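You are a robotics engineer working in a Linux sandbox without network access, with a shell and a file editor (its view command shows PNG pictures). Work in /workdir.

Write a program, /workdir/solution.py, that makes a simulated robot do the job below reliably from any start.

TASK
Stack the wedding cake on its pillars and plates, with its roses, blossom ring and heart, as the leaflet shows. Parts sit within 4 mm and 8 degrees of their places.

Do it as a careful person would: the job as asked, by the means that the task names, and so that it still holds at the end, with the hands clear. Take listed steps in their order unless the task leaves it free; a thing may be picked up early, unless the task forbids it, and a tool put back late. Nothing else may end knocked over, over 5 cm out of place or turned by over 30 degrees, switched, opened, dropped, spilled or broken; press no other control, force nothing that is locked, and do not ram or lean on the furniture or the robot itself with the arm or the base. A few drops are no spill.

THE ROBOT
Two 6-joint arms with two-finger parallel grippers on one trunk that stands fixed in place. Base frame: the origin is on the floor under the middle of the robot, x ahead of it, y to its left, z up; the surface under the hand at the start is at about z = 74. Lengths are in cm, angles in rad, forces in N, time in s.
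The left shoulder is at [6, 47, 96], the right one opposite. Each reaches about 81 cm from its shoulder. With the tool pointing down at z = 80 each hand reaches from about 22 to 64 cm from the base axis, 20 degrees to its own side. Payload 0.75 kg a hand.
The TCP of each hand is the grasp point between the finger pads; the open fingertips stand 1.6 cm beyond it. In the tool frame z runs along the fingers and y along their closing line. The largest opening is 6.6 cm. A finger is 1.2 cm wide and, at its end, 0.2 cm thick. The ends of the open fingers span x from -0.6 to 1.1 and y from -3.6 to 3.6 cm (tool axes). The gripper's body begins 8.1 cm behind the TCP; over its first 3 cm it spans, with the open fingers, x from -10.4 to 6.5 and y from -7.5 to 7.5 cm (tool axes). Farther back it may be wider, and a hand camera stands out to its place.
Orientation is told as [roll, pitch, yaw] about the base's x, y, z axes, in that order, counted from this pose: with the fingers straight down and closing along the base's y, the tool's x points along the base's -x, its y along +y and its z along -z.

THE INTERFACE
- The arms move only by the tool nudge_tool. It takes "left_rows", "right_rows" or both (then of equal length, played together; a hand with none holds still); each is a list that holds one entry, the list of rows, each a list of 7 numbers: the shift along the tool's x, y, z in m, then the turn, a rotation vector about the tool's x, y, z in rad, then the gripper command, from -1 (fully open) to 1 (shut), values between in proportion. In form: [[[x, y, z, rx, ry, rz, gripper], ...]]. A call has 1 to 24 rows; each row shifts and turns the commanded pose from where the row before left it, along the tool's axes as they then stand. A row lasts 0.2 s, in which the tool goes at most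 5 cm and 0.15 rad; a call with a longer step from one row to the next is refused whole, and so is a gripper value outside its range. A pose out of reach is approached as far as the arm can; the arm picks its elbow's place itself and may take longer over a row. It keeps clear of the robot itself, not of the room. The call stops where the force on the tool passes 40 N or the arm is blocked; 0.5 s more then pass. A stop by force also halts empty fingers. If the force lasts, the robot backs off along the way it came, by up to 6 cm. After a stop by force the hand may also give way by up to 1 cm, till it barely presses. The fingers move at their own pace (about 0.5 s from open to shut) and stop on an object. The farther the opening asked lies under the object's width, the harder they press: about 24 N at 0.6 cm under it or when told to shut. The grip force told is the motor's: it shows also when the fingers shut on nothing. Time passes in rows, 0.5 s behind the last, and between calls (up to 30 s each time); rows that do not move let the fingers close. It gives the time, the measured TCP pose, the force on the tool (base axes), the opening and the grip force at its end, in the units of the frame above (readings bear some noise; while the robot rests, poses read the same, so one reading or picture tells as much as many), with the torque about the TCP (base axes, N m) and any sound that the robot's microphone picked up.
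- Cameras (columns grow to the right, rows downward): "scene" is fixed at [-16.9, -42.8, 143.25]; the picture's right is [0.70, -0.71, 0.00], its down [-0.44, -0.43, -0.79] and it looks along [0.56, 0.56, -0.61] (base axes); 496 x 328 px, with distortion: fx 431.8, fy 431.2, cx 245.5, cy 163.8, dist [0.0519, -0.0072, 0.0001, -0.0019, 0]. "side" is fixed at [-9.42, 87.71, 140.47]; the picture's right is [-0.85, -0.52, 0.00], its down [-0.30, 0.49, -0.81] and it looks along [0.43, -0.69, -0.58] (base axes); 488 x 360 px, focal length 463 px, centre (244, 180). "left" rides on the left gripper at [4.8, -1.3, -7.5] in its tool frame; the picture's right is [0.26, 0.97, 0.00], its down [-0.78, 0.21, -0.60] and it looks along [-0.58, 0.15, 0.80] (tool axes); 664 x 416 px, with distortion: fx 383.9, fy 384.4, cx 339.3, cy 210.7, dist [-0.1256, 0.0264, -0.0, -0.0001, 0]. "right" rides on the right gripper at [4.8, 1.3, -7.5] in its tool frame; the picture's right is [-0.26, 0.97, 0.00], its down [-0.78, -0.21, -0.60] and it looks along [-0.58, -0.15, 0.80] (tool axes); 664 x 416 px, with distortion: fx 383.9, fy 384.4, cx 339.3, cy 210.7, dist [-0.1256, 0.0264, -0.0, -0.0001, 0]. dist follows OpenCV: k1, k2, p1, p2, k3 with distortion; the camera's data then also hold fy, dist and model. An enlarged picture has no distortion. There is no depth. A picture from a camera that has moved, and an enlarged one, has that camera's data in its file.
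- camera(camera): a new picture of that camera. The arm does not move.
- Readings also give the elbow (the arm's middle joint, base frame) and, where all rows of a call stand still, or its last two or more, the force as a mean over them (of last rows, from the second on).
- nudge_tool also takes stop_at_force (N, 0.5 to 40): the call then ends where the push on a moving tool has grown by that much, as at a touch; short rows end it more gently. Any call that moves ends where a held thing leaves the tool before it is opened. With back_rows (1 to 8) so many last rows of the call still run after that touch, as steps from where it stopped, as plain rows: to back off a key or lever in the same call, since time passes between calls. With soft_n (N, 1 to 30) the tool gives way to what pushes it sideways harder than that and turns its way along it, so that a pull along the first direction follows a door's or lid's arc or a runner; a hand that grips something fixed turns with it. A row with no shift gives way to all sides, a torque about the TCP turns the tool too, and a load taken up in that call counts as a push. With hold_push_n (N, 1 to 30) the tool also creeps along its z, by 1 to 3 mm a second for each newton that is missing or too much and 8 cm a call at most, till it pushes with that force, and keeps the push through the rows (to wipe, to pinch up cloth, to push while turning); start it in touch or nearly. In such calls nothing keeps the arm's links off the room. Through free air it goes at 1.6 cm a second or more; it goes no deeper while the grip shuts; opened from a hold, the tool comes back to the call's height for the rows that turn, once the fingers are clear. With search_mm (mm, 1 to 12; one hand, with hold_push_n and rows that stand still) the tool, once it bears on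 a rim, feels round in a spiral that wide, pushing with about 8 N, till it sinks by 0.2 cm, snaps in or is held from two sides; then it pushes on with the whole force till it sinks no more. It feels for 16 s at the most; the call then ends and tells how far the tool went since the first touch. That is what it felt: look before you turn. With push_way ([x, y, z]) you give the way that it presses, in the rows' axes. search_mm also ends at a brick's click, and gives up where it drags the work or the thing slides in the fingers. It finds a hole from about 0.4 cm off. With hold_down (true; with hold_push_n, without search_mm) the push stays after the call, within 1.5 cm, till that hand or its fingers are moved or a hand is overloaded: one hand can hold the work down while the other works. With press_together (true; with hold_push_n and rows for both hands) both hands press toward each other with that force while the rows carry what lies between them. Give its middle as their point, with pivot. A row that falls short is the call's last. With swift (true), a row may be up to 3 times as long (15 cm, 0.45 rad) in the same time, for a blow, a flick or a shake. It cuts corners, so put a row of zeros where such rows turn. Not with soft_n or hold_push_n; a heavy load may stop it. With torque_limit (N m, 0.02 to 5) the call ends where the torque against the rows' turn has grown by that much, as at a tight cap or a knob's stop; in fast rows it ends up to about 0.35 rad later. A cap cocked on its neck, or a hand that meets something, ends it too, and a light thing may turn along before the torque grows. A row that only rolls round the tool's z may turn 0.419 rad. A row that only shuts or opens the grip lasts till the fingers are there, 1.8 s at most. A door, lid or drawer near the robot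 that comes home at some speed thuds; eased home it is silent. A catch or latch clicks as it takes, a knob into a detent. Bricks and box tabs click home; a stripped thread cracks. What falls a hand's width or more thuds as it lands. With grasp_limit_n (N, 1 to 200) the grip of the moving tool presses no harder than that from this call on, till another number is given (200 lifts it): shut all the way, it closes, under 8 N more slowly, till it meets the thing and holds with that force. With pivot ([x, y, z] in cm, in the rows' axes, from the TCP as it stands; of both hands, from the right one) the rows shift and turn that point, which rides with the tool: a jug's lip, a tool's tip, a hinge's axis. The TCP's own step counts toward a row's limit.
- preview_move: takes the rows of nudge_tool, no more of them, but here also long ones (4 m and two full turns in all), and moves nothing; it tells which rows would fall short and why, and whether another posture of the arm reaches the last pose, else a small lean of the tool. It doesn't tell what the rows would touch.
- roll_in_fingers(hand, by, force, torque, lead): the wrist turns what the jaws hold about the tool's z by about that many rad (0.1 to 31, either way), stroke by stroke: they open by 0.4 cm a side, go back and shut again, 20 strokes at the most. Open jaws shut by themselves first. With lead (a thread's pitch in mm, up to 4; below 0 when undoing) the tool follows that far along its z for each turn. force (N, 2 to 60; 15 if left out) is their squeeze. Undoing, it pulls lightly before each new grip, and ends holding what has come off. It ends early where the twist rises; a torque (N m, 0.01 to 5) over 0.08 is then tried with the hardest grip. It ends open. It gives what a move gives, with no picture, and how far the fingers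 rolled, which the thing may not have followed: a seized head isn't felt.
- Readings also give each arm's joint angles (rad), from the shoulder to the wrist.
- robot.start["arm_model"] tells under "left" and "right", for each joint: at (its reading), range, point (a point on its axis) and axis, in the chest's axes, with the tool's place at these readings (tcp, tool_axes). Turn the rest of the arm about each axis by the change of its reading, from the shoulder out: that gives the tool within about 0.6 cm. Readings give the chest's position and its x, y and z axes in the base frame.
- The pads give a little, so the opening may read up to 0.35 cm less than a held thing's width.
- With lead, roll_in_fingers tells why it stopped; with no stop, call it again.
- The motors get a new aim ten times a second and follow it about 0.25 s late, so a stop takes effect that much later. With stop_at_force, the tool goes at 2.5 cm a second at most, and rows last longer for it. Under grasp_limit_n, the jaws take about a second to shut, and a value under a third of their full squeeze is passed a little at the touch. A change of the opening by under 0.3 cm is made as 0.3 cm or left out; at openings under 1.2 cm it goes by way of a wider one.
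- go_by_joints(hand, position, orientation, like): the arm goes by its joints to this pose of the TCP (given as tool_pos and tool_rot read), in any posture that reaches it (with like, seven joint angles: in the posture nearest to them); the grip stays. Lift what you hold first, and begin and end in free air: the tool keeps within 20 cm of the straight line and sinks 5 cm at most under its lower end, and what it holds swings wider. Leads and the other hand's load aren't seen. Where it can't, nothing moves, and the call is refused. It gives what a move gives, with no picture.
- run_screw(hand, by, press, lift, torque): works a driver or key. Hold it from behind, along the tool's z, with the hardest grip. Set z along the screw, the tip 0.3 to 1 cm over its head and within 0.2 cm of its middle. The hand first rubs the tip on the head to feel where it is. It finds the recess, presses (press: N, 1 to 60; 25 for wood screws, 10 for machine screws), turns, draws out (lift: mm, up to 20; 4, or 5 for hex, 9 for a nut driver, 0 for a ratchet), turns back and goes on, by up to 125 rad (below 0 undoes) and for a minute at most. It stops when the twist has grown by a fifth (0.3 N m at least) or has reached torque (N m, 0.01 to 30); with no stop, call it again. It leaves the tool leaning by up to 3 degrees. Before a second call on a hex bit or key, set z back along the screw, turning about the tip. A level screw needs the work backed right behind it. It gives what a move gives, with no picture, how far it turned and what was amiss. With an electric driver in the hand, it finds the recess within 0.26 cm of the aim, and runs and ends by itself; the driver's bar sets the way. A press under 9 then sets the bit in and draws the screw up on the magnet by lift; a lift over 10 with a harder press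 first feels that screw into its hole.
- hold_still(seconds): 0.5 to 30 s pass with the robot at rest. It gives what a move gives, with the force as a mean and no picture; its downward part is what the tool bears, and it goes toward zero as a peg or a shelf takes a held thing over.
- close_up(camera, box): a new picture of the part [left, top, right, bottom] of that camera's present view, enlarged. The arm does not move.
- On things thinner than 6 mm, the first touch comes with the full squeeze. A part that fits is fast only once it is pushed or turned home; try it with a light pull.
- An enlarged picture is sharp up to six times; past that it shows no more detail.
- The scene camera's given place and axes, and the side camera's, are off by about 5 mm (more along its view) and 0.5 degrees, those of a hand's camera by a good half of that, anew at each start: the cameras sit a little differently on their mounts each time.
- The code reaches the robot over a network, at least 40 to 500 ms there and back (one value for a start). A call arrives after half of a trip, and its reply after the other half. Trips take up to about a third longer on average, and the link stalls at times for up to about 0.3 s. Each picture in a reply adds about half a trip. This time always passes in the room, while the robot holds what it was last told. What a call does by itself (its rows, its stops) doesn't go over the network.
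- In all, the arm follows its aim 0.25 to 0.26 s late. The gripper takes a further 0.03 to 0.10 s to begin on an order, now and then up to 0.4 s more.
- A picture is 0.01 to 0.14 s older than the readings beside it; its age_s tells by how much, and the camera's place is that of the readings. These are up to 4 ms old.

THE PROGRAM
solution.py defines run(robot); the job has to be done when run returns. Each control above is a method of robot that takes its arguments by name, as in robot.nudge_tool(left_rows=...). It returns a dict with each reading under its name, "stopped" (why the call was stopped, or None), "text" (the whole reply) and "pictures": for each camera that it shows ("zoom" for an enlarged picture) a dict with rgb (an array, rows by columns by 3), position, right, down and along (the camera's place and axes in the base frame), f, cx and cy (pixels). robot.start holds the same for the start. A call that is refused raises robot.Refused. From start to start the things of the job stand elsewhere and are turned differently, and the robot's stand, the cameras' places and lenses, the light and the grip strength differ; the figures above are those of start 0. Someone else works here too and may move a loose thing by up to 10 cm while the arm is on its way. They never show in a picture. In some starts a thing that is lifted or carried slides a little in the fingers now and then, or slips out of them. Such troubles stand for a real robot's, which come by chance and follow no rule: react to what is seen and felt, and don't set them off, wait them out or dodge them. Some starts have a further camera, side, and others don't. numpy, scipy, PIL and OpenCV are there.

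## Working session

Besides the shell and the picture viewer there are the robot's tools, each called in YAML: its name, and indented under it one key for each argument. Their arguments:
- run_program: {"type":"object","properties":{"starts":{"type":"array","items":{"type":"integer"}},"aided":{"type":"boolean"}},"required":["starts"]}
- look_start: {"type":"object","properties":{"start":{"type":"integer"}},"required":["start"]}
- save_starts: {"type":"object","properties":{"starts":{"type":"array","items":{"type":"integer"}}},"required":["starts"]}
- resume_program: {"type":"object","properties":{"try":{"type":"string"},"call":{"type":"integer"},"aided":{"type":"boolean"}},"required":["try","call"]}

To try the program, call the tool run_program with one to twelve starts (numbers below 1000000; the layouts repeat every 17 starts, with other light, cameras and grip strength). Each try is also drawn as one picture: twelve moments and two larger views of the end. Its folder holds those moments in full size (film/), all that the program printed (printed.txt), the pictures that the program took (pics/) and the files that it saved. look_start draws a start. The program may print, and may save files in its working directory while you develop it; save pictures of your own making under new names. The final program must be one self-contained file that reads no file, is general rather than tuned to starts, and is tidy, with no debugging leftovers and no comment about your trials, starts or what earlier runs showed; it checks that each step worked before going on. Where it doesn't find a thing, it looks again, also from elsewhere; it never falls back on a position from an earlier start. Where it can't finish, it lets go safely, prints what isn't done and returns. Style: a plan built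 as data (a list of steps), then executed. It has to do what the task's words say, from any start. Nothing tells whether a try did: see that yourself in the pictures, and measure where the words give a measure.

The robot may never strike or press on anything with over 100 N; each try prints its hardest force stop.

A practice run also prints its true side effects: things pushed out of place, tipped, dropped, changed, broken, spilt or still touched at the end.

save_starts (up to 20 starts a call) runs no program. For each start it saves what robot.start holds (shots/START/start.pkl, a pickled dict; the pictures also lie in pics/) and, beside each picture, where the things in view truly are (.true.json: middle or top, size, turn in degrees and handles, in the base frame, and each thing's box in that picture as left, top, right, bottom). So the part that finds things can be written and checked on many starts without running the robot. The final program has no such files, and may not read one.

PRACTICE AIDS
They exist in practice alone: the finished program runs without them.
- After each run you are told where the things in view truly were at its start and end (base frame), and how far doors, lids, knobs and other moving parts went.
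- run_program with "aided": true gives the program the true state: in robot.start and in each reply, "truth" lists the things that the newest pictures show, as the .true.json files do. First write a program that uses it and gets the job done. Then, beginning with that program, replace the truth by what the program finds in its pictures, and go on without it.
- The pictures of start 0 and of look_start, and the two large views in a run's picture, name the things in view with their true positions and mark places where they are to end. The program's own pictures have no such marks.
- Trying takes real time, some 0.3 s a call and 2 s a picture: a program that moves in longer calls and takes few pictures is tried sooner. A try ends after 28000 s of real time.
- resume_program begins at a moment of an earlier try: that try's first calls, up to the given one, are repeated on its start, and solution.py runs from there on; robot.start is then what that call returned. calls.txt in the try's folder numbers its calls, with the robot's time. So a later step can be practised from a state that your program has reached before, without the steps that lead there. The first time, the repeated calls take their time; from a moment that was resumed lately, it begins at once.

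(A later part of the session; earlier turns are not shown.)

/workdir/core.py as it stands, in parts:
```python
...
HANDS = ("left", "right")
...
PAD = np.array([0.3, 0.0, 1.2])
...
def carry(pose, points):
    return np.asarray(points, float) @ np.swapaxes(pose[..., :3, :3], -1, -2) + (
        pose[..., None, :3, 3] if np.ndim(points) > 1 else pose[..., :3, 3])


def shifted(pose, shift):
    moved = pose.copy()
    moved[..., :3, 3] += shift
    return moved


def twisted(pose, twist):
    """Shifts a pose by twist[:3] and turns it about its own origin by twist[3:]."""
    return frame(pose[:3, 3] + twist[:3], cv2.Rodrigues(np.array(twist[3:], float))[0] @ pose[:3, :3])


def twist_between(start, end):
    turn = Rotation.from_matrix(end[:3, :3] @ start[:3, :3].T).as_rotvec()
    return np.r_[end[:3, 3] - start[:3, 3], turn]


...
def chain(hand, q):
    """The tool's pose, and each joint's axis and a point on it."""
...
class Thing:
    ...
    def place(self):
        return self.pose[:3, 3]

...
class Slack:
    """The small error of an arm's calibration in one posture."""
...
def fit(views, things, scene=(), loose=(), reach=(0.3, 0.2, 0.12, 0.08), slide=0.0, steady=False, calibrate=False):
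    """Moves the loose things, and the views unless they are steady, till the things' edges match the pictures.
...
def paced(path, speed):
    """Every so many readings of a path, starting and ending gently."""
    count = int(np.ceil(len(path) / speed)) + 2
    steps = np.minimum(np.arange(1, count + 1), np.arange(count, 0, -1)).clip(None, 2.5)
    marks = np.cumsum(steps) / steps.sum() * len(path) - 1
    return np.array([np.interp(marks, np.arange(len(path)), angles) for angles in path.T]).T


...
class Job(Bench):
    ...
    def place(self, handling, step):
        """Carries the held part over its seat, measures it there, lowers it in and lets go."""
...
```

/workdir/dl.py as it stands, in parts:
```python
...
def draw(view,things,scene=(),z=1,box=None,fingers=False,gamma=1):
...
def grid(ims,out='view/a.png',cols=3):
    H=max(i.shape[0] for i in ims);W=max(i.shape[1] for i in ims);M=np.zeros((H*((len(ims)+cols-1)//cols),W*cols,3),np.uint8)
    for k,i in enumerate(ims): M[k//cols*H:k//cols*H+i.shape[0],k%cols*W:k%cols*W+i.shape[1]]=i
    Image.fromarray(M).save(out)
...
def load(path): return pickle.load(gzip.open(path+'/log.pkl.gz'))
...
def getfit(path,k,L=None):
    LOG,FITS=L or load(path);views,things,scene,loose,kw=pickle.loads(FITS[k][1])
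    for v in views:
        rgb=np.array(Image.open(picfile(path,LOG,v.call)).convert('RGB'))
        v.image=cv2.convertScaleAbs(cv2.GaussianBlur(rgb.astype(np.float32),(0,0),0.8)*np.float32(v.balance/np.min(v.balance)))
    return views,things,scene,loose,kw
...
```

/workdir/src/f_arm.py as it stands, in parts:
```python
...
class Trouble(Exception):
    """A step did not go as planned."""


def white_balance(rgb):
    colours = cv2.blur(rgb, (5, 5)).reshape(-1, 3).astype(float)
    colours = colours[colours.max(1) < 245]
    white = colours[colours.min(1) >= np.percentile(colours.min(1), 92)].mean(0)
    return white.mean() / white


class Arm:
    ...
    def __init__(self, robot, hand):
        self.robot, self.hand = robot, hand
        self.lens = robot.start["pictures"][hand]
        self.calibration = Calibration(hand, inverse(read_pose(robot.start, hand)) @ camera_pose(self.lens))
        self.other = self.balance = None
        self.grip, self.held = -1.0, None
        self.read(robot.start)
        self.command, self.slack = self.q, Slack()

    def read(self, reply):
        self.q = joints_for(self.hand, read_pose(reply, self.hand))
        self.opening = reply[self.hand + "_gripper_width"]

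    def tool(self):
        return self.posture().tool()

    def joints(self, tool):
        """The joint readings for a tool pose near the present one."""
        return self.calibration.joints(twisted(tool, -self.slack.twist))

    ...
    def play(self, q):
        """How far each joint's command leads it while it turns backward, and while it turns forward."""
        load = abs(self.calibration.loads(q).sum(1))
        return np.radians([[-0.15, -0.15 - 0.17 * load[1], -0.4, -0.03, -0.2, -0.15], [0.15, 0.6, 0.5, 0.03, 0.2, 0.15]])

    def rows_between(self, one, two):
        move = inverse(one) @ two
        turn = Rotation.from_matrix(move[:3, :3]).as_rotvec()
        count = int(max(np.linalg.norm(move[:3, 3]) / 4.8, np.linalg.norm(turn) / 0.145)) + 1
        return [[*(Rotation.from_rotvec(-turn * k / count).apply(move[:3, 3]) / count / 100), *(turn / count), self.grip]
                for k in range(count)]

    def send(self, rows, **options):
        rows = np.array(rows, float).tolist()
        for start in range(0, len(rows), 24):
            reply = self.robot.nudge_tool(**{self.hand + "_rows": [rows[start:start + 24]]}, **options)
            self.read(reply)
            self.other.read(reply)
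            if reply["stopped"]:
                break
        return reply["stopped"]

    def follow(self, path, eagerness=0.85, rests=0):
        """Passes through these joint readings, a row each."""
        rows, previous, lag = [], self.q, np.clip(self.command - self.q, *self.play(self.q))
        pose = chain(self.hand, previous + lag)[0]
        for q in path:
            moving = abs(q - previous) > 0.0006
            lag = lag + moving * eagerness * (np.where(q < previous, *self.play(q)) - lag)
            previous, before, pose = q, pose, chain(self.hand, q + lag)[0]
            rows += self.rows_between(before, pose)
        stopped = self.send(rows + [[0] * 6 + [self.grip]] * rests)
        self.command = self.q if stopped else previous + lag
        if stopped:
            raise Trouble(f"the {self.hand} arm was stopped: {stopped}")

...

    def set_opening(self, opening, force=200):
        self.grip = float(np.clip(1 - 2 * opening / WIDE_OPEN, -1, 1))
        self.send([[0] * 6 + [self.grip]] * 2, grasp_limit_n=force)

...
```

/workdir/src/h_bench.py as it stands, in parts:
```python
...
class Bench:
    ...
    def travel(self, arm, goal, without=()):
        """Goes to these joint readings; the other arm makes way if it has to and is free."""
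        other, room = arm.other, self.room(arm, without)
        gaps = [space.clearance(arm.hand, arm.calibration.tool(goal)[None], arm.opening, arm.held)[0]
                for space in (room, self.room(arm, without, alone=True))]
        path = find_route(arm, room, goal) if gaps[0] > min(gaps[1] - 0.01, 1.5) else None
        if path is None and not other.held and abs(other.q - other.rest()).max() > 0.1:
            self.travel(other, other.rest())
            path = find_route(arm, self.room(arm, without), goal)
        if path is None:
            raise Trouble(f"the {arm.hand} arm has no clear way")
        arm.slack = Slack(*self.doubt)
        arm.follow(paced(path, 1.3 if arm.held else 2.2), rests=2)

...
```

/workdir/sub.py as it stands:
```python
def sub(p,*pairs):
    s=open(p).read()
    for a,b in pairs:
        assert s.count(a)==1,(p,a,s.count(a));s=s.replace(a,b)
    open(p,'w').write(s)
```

run_program:
  starts: [0]

```text
start 0: the program ran to its end; ended at 514 s after 328 calls; force stops 0; side effects: none; picture: runs/017_start0/film.png
truly, at the start (base frame, cm): bottom cake tier middle [37.1, 14.5, 78.1], turned -87.0 degrees; pink sugar rose middle [35.8, 31.8, 76.4], turned -88.0 degrees; pink sugar rose middle [35.6, -1.3, 76.4], turned -90.0 degrees; pink sugar rose middle [35.6, 37.0, 76.4], turned -88.0 degrees; pink sugar rose middle [35.6, -6.5, 76.4], turned -90.0 degrees; red sugar rose middle [30.2, 31.5, 76.6], turned -88.0 degrees; long pillar middle [46.0, 32.1, 77.9], turned -88.0 degrees; long pillar middle [48.4, -0.2, 77.9], turned 175.0 degrees; long pillar middle [46.3, 40.7, 77.9], turned 49.0 degrees; long pillar middle [47.2, -8.6, 77.9], turned 80.0 degrees; large separator plate middle [33.2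, -17.1, 76.5], turned -90.0 degrees; middle cake tier middle [47.0, 53.5, 78.0], turned -52.0 degrees; red sugar rose middle [30.0, -1.3, 76.6], turned -90.0 degrees; short pillar middle [41.0, 32.0, 77.1], turned -88.0 degrees; short pillar middle [40.8, -1.3, 77.1], turned -90.0 degrees; short pillar middle [40.8, 37.1, 77.1], turned -88.0 degrees
truly, at the end (base frame, cm): bottom cake tier middle [37.1, 14.5, 78.1], turned -87.0 degrees; pink sugar rose middle [35.8, 31.8, 76.4], turned -88.0 degrees; pink sugar rose middle [35.6, -1.3, 76.4], turned -90.0 degrees; pink sugar rose middle [35.6, 37.0, 76.4], turned -88.0 degrees; pink sugar rose middle [35.6, -6.5, 76.4], turned -90.0 degrees; red sugar rose middle [30.2, 31.5, 76.6], turned -88.0 degrees; long pillar middle [46.0, 32.1, 77.9], turned -88.0 degrees; long pillar middle [48.4, -0.2, 77.9], turned 175.0 degrees; long pillar middle [46.3, 40.7, 77.9], turned 49.0 degrees; long pillar middle [47.2, -8.6, 77.9], turned 80.0 degrees; large separator plate middle [33.2, -17.1, 76.5], turned -90.0 degrees; middle cake tier middle [47.0, 53.5, 78.0], turned -52.0 degrees; red sugar rose middle [30.0, -1.3, 76.6], turned -90.0 degrees; short pillar middle [41.0, 32.0, 77.1], turned -88.0 degrees; short pillar middle [40.8, -1.3, 77.1], turned -90.0 degrees; short pillar middle [40.8, 37.1, 77.1], turned -88.0 degrees
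```

```bash
cd /workdir; cat > t20.py <<'E'
from dl import *
import matplotlib
E
python3 -c "import matplotlib" 2>&1; sed -n 1,30p plot.py; cat > t20.py <<'E'
from dl import *
O=pickle.load(open('runs/017_start0/exp.pkl','rb'))
ims=[]
for h in HANDS:
    X=[o for o in O if o[1]==h][:-1];c=np.degrees([o[2] for o in X]);q=np.degrees([o[3] for o in X]);a=np.degrees([o[4][[0,1,3,4,5,6]] for o in X])
    print(h,q[0],'joint angle vs pose sd',(a-q).std(0),(a-q).mean(0))
    for tag in('rest3','rest1','rest12','again'):
        P=np.array([chain(h,o[3])[0][:3,3] for o in X if o[0]==tag]);Q=np.array([o[3] for o in X if o[0]==tag]);print(tag,'sd mm',10*P.std(0),'deg',np.degrees(Q.std(0)),'off',10*(P.mean(0)-chain(h,X[0][2])[0][:3,3]))
    for j in range(6):
        im=np.full((150,660,3),255,np.uint8);sc=24 if j in(1,2) else 40
        for v,col in((c[:,j],(0,0,255)),(q[:,j],(255,0,0)),(a[:,j],(0,160,0))):
            cv2.polylines(im,[np.int32(np.c_[np.arange(len(v))*4,75-(v-c[0,j])*sc])],False,col,1,cv2.LINE_AA)
        cv2.rectangle(im,(0,0),(659,149),(0,0,0));ims.append(im)
grid([ims[k//2+6*(k%2)] for k in range(12)],cols=2)
E
python3 t20.py
```

```text
Traceback (most recent call last):
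  File "<string>", line 1, in <module>
    import matplotlib
ModuleNotFoundError: No module named 'matplotlib'
import numpy as np,cv2
def plot(series,w=330,h=300,title=''):
    im=np.full((h,w,3),255,np.uint8)
    X=np.concatenate([s[0] for s in series]);Y=np.concatenate([s[1] for s in series])
    x0,x1,y0,y1=X.min(),X.max(),Y.min(),Y.max()
    for k,(x,y) in enumerate(series):
        P=np.c_[10+(x-x0)/(x1-x0+1e-9)*(w-20),h-10-(y-y0)/(y1-y0+1e-9)*(h-35)].astype(np.int32)
        c=[(200,0,0),(0,0,200),(0,150,0),(150,0,150)][k%4]
        cv2.polylines(im,[P],False,c,1,cv2.LINE_AA)
        for p in P: cv2.circle(im,tuple(map(int,p)),2,c,-1)
    cv2.putText(im,f'{title} x{x0:.2f}..{x1:.2f} y{y0:.2f}..{y1:.2f}',(3,14),0,0.42,(0,0,0),1,cv2.LINE_AA)
    return im
left [ 40.61   0.74 106.56  -0.64  43.31   1.25] joint angle vs pose sd [0.04 0.04 0.05 0.09 0.06 0.09] [ 0.02  0.01 -0.02 -0.    0.06 -0.04]
rest3 sd mm [0.26 0.12 0.81] deg [0.03 0.06 0.08 0.08 0.07 0.07] off [ 0.26 -0.3   4.09]
rest1 sd mm [0.05 0.07 0.29] deg [0.01 0.02 0.03 0.05 0.05 0.09] off [-0.05 -0.59  2.38]
rest12 sd mm [0.12 0.05 0.26] deg [0.02 0.02 0.03 0.01 0.03 0.02] off [-0.27 -0.77  1.2 ]
again sd mm [0.41 0.3  0.84] deg [0.05 0.03 0.16 0.07 0.13 0.13] off [ 0.79 -0.47  1.83]
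right [60.71 29.58 69.05 -1.07 39.1   1.45] joint angle vs pose sd [0.04 0.05 0.07 0.09 0.07 0.09] [-0.02  0.01 -0.01  0.02  0.06 -0.06]
rest3 sd mm [0.24 0.17 0.94] deg [0.03 0.06 0.07 0.06 0.07 0.09] off [ 0.28 -0.78  6.8 ]
rest1 sd mm [0.13 0.11 0.44] deg [0.03 0.04 0.05 0.09 0.06 0.1 ] off [-0.17 -0.49  4.66]
rest12 sd mm [0.07 0.11 0.53] deg [0.01 0.06 0.06 0.04 0.07 0.04] off [-0.32 -0.25  2.72]
again sd mm [0.26 0.65 1.32] deg [0.03 0.05 0.26 0.1  0.12 0.11] off [ 0.04  0.22 -0.49]
```

View /workdir/view/a.png

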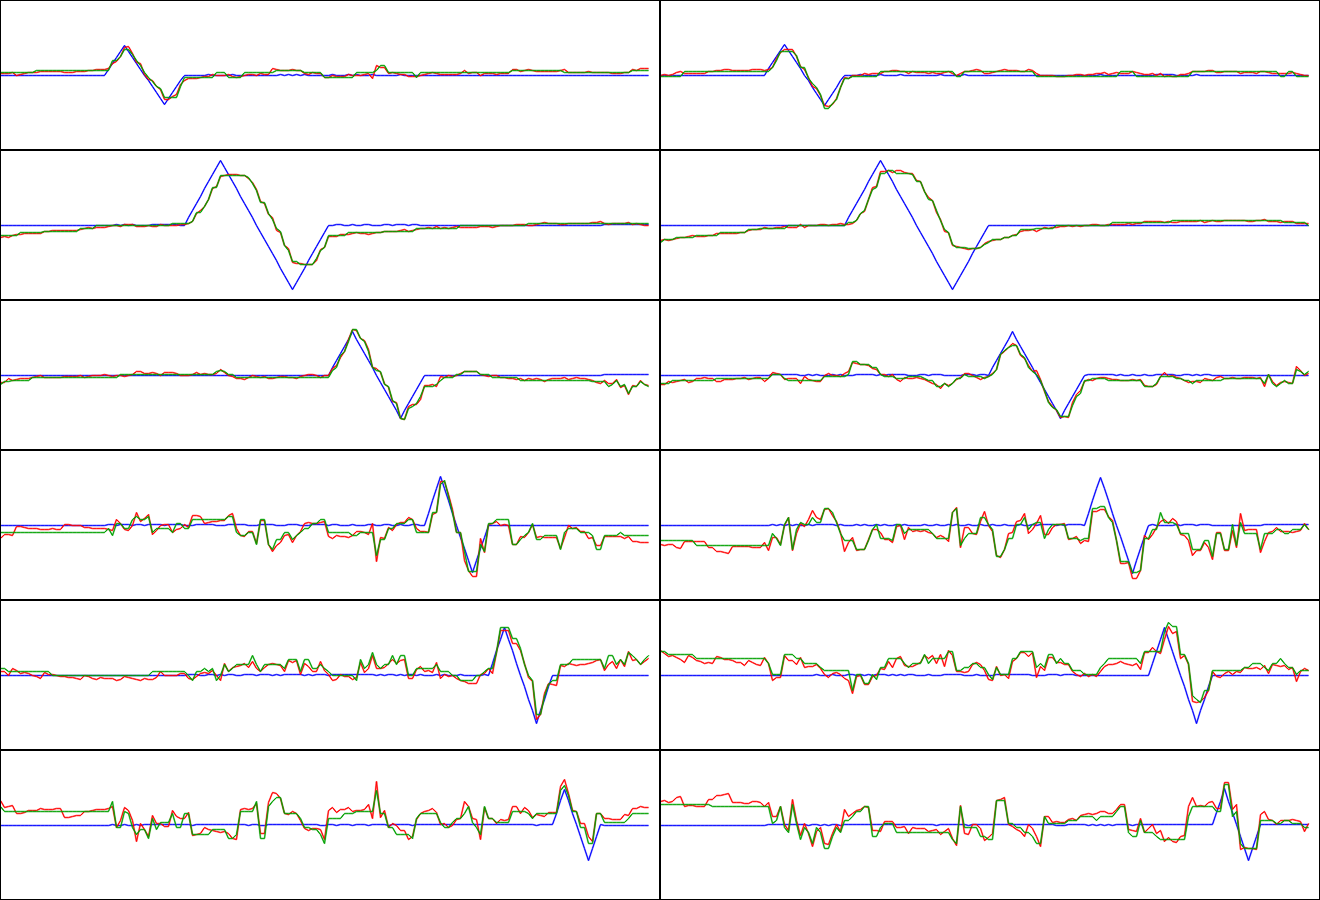

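```bash
cd /workdir; awk '$1>=869' runs/016_start0/notes.txt | sed 's/  */ /g; s/slack.*//' | grep -v glide | cut -c1-150 | sed 's/bot [0-9./]* //' | head -48
```

```text
869 PICK top right [ 46.1 -15.49 74.72] lean 0 tilt 54 spot 0 gap 1.6 cost 0.4
874 fit#132 1 top 0.71/13 moved [-0.36 -1.66 -0.12 -0.5 -0.2 -0.36] 
880 shut 1.5
891 fit#133 3 lar 0.52/3 sma 0.73/38 mid 0.41/22 top 0.56/32 moved [-2.67 -1.26 0.87 -0.04 1.63 -0.59] 
897 fit#134 5 lar 0.58/7 sma 0.72/58 mid 0.49/31 top 0.59/47 moved [-0.54 0.92 0.71 -0.4 -0.81 0.73] 
903 fit#135 5 lar 0.61/6 sma 0.70/39 mid 0.60/20 top 0.67/39 moved [ 0.15 -0.14 -0.1 0.27 0.51 0.04] 
909 fit#136 5 lar 0.62/9 sma 0.70/57 mid 0.56/31 top 0.61/36 moved [-0.18 -0.2 0.25 0.41 -0.3 0.3 ] 
915 fit#137 5 lar 0.61/9 sma 0.71/54 mid 0.57/30 top 0.63/36 moved [ 0.25 -0.25 -0.32 0.19 0.36 -0.03] 
915 align 2.74 [-2.16 4.23 2.7 0.17 -0.09 0.85]
919 fit#138 5 lar 0.61/9 sma 0.66/48 mid 0.57/30 top 0.61/40 moved [-0. 0.14 0.04 -0.05 0.11 -0.13] 
923 fit#139 5 lar 0.60/9 sma 0.65/39 mid 0.58/30 top 0.59/42 moved [-0.19 0.12 0.29 0.01 -0.25 0.21] 
927 fit#140 5 lar 0.61/9 sma 0.68/35 mid 0.60/30 top 0.58/44 moved [-0.12 0.09 0.17 0.11 -0.17 0.15] 
931 fit#141 5 lar 0.61/9 sma 0.69/36 mid 0.59/30 top 0.59/44 moved [ 0.03 0.01 -0.07 -0.18 0.04 -0.16] 
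931 align 1.64 [-0.52 2.29 0.2 0.29 0. -0.11]
935 fit#142 5 lar 0.59/10 sma 0.63/34 mid 0.56/30 top 0.60/45 moved [-0.18 0.01 0.19 -0.25 -0.41 -0.06] 
939 fit#143 5 lar 0.56/10 sma 0.57/28 mid 0.53/30 top 0.61/46 moved [-0.36 0.25 0.34 -0.04 -0.73 0.21] 
939 align 0.10 [ 0.44 -0.38 0.99 -1.32 -0.34 0.2 ]
943 fit#144 2 sma 0.69/7 mid 0.56/10 top 0.68/23 moved [ 0.25 -2.46 -1.09 2.17 0.6 0.01] 
943 CHECK True [-0.08 -1.25 -1.39 3.01 0.61 -0.2 ]
945 PICK ring left [28.58 37.78 74.77] lean 1 tilt 0 spot 0 gap 1.6 cost 1.2
948 fit#145 1 rin 0.92/10 moved [ 0.76 -1.82 -0.35 0.24 0.07 -0.08] 
954 shut 3.74
963 fit#146 3 sma 0.46/3 top 0.67/27 rin 0.76/31 moved [ 0.08 0.01 -1.29 0.81 1.35 -0.92] 
968 fit#147 5 sma 0.55/6 top 0.66/42 rin 0.74/46 moved [-0.06 -0.01 0.1 -0.15 0.17 -0.26] 
971 fit#148 5 sma 0.59/9 top 0.58/33 rin 0.67/44 moved [-0.28 -0.03 0.36 0.26 -0.27 0.71] 
977 fit#149 5 sma 0.57/6 top 0.62/40 rin 0.70/33 moved [ 0.12 0.05 -0.07 0.01 0.39 0.38] 
983 fit#150 5 sma 0.56/6 top 0.62/40 rin 0.68/35 moved [-0.13 0.09 0.19 -0.05 -0.11 0.22] 
983 align 2.30 [ 0.39 0.24 -0.35 -0.16 0.37 0. ]
987 fit#151 5 sma 0.52/6 top 0.60/35 rin 0.58/39 moved [ 0.07 0.29 -0.02 -1.12 0.23 0.21] 
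991 fit#152 5 sma 0.57/6 top 0.56/29 rin 0.48/49 moved [-0.91 0.16 0.71 0.14 -6.96 0.08] 
995 fit#153 5 sma 0.47/7 top 0.44/24 rin 0.55/42 moved [-0.41 0.23 -0.23 -0.71 -2.82 -0.24] 
999 fit#154 5 sma 0.46/8 top 0.38/24 rin 0.60/44 moved [-0.2 -0.08 -0.29 0.1 -1.28 -0.13] 
999 align 1.20 [ 1.16 1.8 1.05 -0.09 -1.25 -0. ]
1003 fit#155 5 sma 0.53/7 top 0.35/35 rin 0.62/34 moved [-0.87 -0.02 0.03 0.55 -3.5 0.19] 
1007 fit#156 5 sma 0.62/7 top 0.42/47 rin 0.57/26 moved [-0.64 0.03 -1.14 -0.2 -4.59 -0.14] 
1011 fit#157 5 sma 0.70/8 top 0.44/46 rin 0.54/26 moved [-0.94 0.59 0.32 -0.33 -0.4 -0.37] 
1015 fit#158 5 sma 0.71/8 top 0.47/44 rin 0.69/27 moved [-0.55 -0.03 -0.05 0.29 -3.51 -0.61] 
1015 align 0.10 [ 1.66 1.37 1.91 0.44 -2.53 0.04]
1019 fit#159 2 sma 0.41/6 top 0.44/18 rin 0.40/13 moved [ 1.44 0.55 -0.06 -0.68 1.33 -0.41] 
1019 CHECK True [-0.99 -0.27 -0.91 -1.33 3.27 -0.02]
1019 PICK heart left [30.21 -6.4 74.98] lean 1 tilt 30 spot 0 gap 1.6 cost 0.0
1024 fit#160 1 hea 0.45/10 moved [-2.29 -6.74 -0.02 0.08 0.21 0.26] 
1030 shut 0.53
1040 fit#161 3 sma 0.61/8 top 0.63/31 hea 0.66/34 moved [ 2.18 -0.21 -5.36 0.15 0.65 -1.39] 
1046 fit#162 5 lar 0.40/3 sma 0.62/14 top 0.61/53 hea 0.63/54 moved [ 0.09 -0.04 -0.19 0.1 0. 0.64] 
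1046 align 1.54 [-0.36 -0.79 -0.83 -0.12 0.49 0.75]
1050 fit#163 5 lar 0.43/3 sma 0.63/12 top 0.58/48 hea 0.63/45 moved [0.01 0.01 0.01 0.04 0.01 0.21] 
1050 align 0.10 [ 0.57 -0.39 0.48 -0.03 0.31 0.19]
```

```bash
cd /workdir; python3 -c "
from dl import *
L=load('runs/016_start0');ims=[]
for k,sel in((133,[0,1,2]),(137,[-1]),(150,[-2,-1]),(152,[-1]),(155,[-1]),(158,[-2,-1]),(163,[-2,-1])):
    views,things,scene,loose,kw=getfit('runs/016_start0',k,L);fit(views,things,scene,loose,**kw)
    ims+=[draw(views[i],things,scene,z=0.65,gamma=0.75) for i in sel]
grid(ims,cols=3)"
```

```text
(no output)
```

View /workdir/view/a.png

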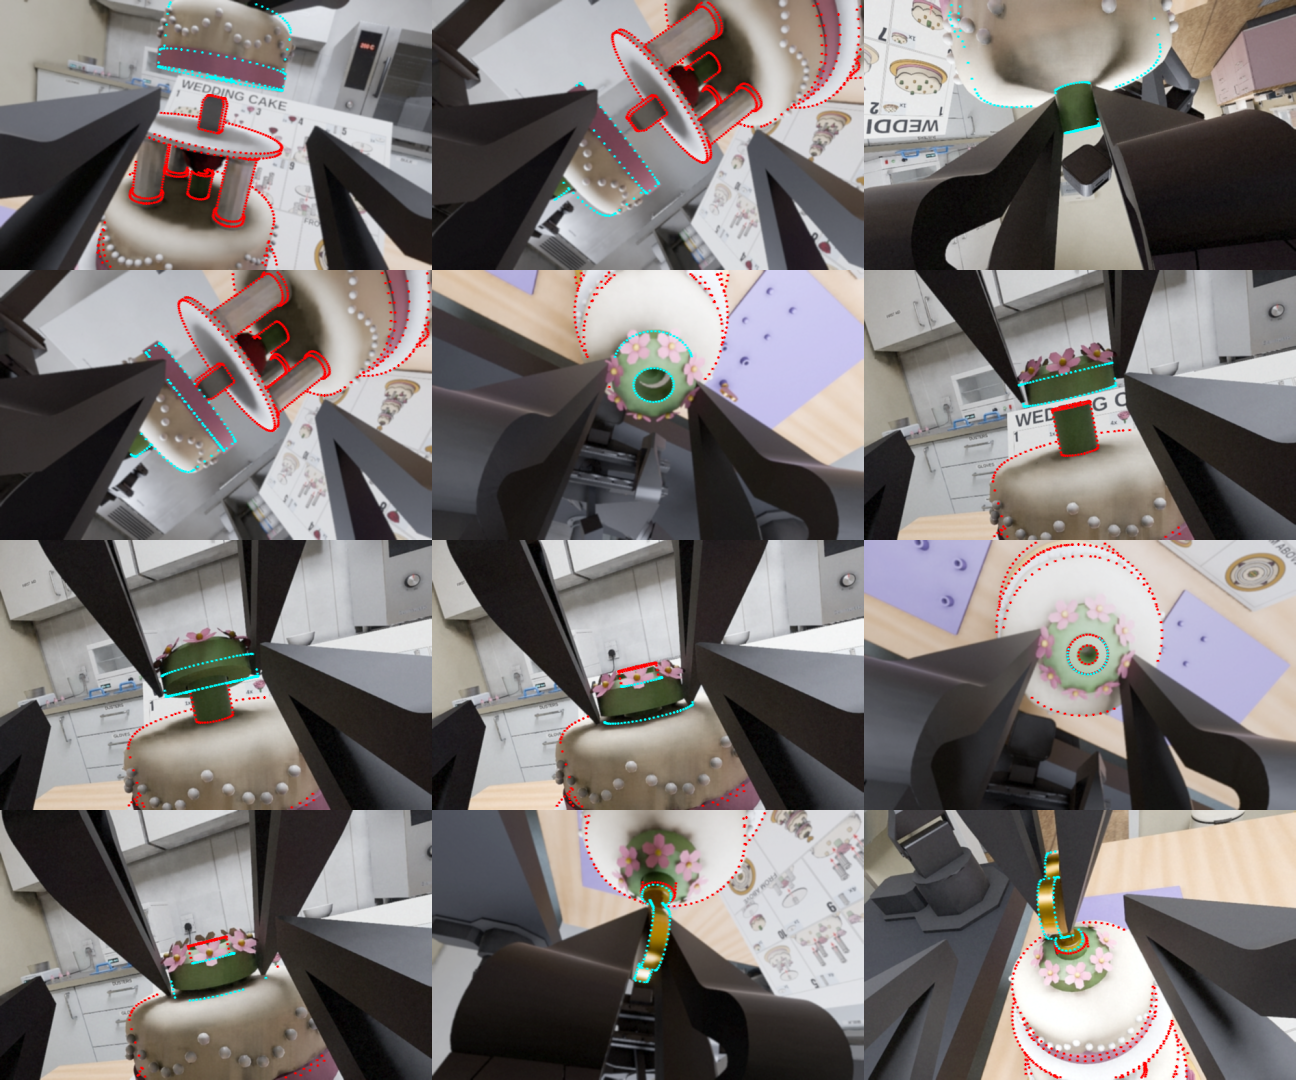

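```bash
cd /workdir; python3 -c "
from dl import *
L=load('runs/016_start0');ims=[]
for k,sel in((42,[0,1]),(49,[-1]),(50,[-1]),(79,[-1]),(80,[-1])):
    views,things,scene,loose,kw=getfit('runs/016_start0',k,L);fit(views,things,scene,loose,**kw)
    ims+=[draw(views[i],things,scene,z=1,gamma=0.75) for i in sel]
grid(ims,cols=2)"
```

```text
(no output)
```

View /workdir/view/a.png

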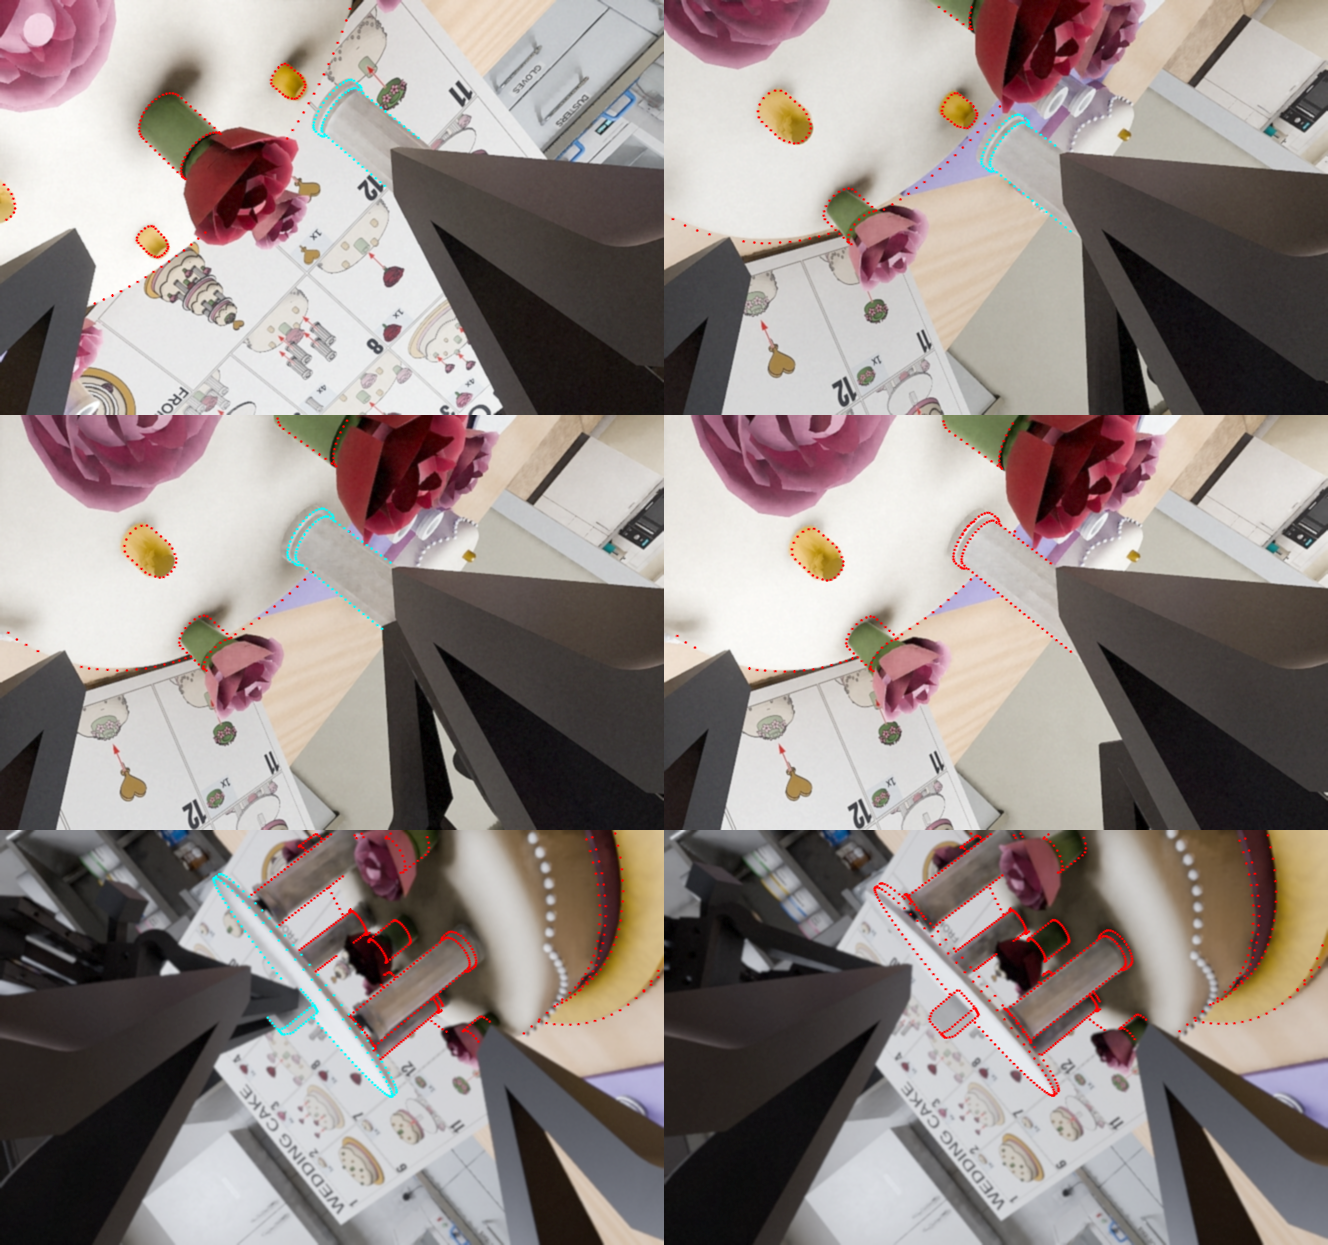

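```bash
cd /workdir; cat > /tmp/e.py <<'E'
import sys,re;sys.path.insert(0,'/workdir')
from sub import sub
s=open('src/f_arm.py').read()
a=s.index('    def follow(self');b=s.index('    def set_opening')
s=s[:a]+'''    def follow(self, path, learn=0.0):
        """Passes through these joint readings, a row each, and learns this share of what it misses at the end."""
        if not np.isfinite(path).all():
            raise Trouble(f"the {self.hand} arm does not reach")
        rows, previous, pose = [], self.q, chain(self.hand, self.command)[0]
        lag = self.command - self.bias - self.q
        for q in path:
            lag = lag + 0.85 * (abs(q - previous) > 0.0006) * (np.where(q < previous, *self.play(q)) - lag)
            previous, before, pose = q, pose, chain(self.hand, q + lag + self.bias)[0]
            rows += self.rows_between(before, pose)
        self.command = previous + lag + self.bias
        self.send(rows + [[0] * 6 + [self.grip]] * 2)
        miss = previous - self.q
        self.bias = self.bias + miss - (1 - learn) * miss.clip(-0.02, 0.02) * (learn > 0) - miss * (learn == 0)

    def loosen(self, distance):
        """Allows for the calibration's error changing over a short move."""
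        self.slack = Slack(0.05 + 0.02 * distance, 0.002 + 0.0005 * distance, self.slack.twist)

    def glide(self, tool, step=0.7, learn=0.0):
        """Goes a short way along a line."""
        start, twist = self.tool(), twist_between(self.tool(), tool)
        distance = np.linalg.norm(twist[:3]) + 5 * np.linalg.norm(twist[3:])
        self.loosen(distance)
        shares = np.linspace(0, 1, int(distance / step) + 2)[1:]
        self.follow([self.joints(twisted(start, share * twist)) for share in shares], learn)

    def settle(self, tool, point, way, tolerance=0.07):
        """Comes to a pose along the way, and again till friction leaves this point of the tool near enough."""
        if np.linalg.norm(twist_between(self.tool(), tool) * [1, 1, 1, 12, 12, 12]) > 1.3:
            self.glide(shifted(tool, -0.8 * way), step=0.5)
        self.loosen(0.5)
        for _ in range(4):
            self.follow([self.joints(shifted(tool, -back * way)) for back in (0.6, 0.85, 0.6, 0.35, 0.15, 0)], learn=0.7)
            miss = carry(self.tool(), point) - carry(tool, point)
            if np.linalg.norm(miss - 0.7 * (miss @ way) * way) < tolerance:
                break

'''+s[b:]
open('src/f_arm.py','w').write(s)
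sub('src/f_arm.py',
('''        miss = previous - self.q
        self.bias = self.bias + miss - (1 - learn) * miss.clip(-0.02, 0.02) * (learn > 0) - miss * (learn == 0)
''','''        self.bias = self.bias + learn * (previous - self.q)
'''),
('''[[-0.15, -0.15 - 0.17 * load[1], -0.4, -0.03, -0.2, -0.15], [0.15, 0.6, 0.5, 0.03, 0.2, 0.15]]''','''[[-0.1, -0.15 - 0.16 * load[1], -0.25, 0, -0.15, 0], [0.1, 0.55, 0.3, 0, 0.1, 0]]'''),
('''self.command, self.slack = self.q, Slack()''','''self.command, self.bias, self.slack = self.q, np.zeros(6), Slack()'''),
('''            if reply["stopped"]:
                break
        return reply["stopped"]
''','''            if reply["stopped"]:
                self.command = self.q
                self.read(self.robot.hold_still(seconds=1.0))
            if self.held and self.opening < 0.25:
                self.command = self.q if start + 24 < len(rows) else self.command
                raise Lost(self.held, carry(self.tool(), PAD))
            if reply["stopped"]:
                raise Trouble(f"the {self.hand} arm was stopped: {reply['stopped']}")
'''),
('''    """A step did not go as planned."""
''','''    """A step did not go as planned."""


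class Lost(Trouble):
    """A part is not where it was believed to be; it was last known at this place."""

    def __init__(self, part, place):
        super().__init__(f"a part ({part.kind}) is not where it should be")
        self.part, self.place = part, place
'''))
sub('src/h_bench.py',('''arm.follow(paced(path, 1.3 if arm.held else 2.2), rests=2)''','''arm.follow(paced(path, 1.3 if arm.held else 2.2), learn=0.4)'''))
E
python3 /tmp/e.py; grep -n "stopped\|text" runs/00*/printed.txt runs/01[0-2]*/printed.txt | head; grep -il "stop\|left the" runs/*/calls.txt | head; grep -i "stop" runs/007_start7/calls.txt runs/011_start6/calls.txt runs/012_start6/calls.txt| cut -c1-300 | head
```

```text
runs/002_start2/printed.txt:38:chest axes: [[1.0, 0.0, 0.0], [0.0, 1.0, 0.0], [0.0, 0.0, 1.0]] dict_keys([]) dict_keys(['stopped', 'text', 't', 'left_tool_pos', 'left_tool_rot', 'left_force', 'left_ft_torque', 'left_gripper_width', 'left_gripper_force', 'left_joint angles', 'left_elbow', 'right_tool_pos', 'right_tool_rot', 'right_force', 'right_ft_torque', 'right_gripper_width', 'right_gripper_force', 'right_joint angles', 'right_elbow', "left joints allow a turn about the tool's z of", "right joints allow a turn about the tool's z of", 'chest position', 'chest axes', 'truth', 'pictures'])
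runs/002_start2/printed.txt:39:taken dict_keys(['left']) dict_keys(['stopped', 'text', 'taken', 'truth', 'pictures'])
runs/002_start2/printed.txt:40:{'stopped': None, 'text': 'left hand would fall short: row 1, 2, 3 (row 1: joint 5 at its end (1 is at the shoulder); short by 14.2 cm and 0.0 rad; no clear posture reaches the last pose from here)', 'left hand would fall short': 'row 1, 2, 3 (row 1: joint 5 at its end (1 is at the shoulder); short by 14.2 cm and 0.0 rad; no clear posture reaches the last pose from here)', 'truth': [{'name': 'bottom cake tier', 'centre': [36.7, 5.1, 78.1], 'size': [22.4, 22.4, 8.3], 'yaw': -91.0, 'tilt': 0, 'foot_top_z': [74.0, 82.3]}, {'name': 'pink sugar rose', 'centre': [52.0, 21.5, 75.0], 'size': [3.0, 2.8, 3.1], 'yaw': 179.0, 'tilt': 56, 'foot_top_z': [72.5, 77.4]}, {'name': 'pink sugar rose', 'centre': [35.6, -11.3, 76.4], 'size': [3.0, 2.8, 3.1], 'yaw': -90.0, 'tilt': 0, 'foot_top_z': [74.8, 78.0]}, {'name': 'pink sugar rose', 'centre': [35.8, 26.8, 76.4], 'size': [3.0, 2.8, 3.1], 'yaw': -90.0, 'tilt': 0, 'foot_top_z': [74.8, 78.0]}, {'name': 'pink sugar rose', 'centre': [35.6, -16.5, 76.4], 'size': [3.0, 2.8, 3.1], 'yaw': -90.0, 'tilt': 0, 'foot_top_z': [74.8, 78.0]}, {'name': 'red sugar rose', 'centre': [30.2, 21.5, 76.6], 'size': [3.6, 3.4, 3.6], 'yaw': -90.0, 'tilt': 0, 'foot_top_z': [74.8, 78.4]}, {'name': 'long pillar', 'centre': [46.0, 21.6, 77.9], 'size': [1.8, 1.8, 6.2], 'yaw': -90.0, 'tilt': 0, 'foot_top_z': [74.8, 81.0]}, {'name': 'long pillar', 'centre': [44.5, -10.6, 77.9], 'size': [1.8, 1.8, 6.2], 'yaw': 173.0, 'tilt': 0, 'foot_top_z': [74.8, 81.0]}, {'name': 'long pillar', 'centre': [46.0, 26.8, 77.9], 'size': [1.8, 1.8, 6.2], 'yaw': -90.0, 'tilt': 0, 'foot_top_z': [74.8, 81.0]}, {'name': 'long pillar', 'centre': [45.3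, -14.5, 77.9], 'size': [1.8, 1.8, 6.2], 'yaw': -97.0, 'tilt': 0, 'foot_top_z': [74.8, 81.0]}, {'name': 'large separator plate', 'centre': [33.2, -27.1, 76.5], 'size': [14.4, 14.4, 3.4], 'yaw': -90.0, 'tilt': 0, 'foot_top_z': [74.8, 78.2]}, {'name': 'middle cake tier', 'centre': [46.2, 38.1, 78.0], 'size': [12.4, 12.4, 6.4], 'yaw': 168.0, 'tilt': 0, 'foot_top_z': [74.8, 81.2]}, {'name': 'red sugar rose', 'centre': [30.0, -11.3, 76.6], 'size': [3.6, 3.4, 3.6], 'yaw': -90.0, 'tilt': 0, 'foot_top_z': [74.8, 78.4]}, {'name': 'short pillar', 'centre': [41.0, 21.6, 77.1], 'size': [1.8, 1.8, 4.6], 'yaw': -90.0, 'tilt': 0, 'foot_top_z': [74.8, 79.4]}, {'name': 'short pillar', 'centre': [40.8, -11.3, 77.1], 'size': [1.8, 1.8, 4.6], 'yaw': -90.0, 'tilt': 0, 'foot_top_z': [74.8, 79.4]}, {'name': 'short pillar', 'centre': [41.0, 25.3, 77.1], 'size': [1.8, 1.8, 4.6], 'yaw': -117.0, 'tilt': 0, 'foot_top_z': [74.8, 79.4]}], 'pictures': {}}
runs/008_start7/printed.txt:35:r [ 33  -4 100] err [0.13 0.08 0.14] [8.5, 10.6, 5.6] 0.0 0.0 stopped in row 1 (right hand): the held thing left the tool; the commanded pose is now the measured one
```

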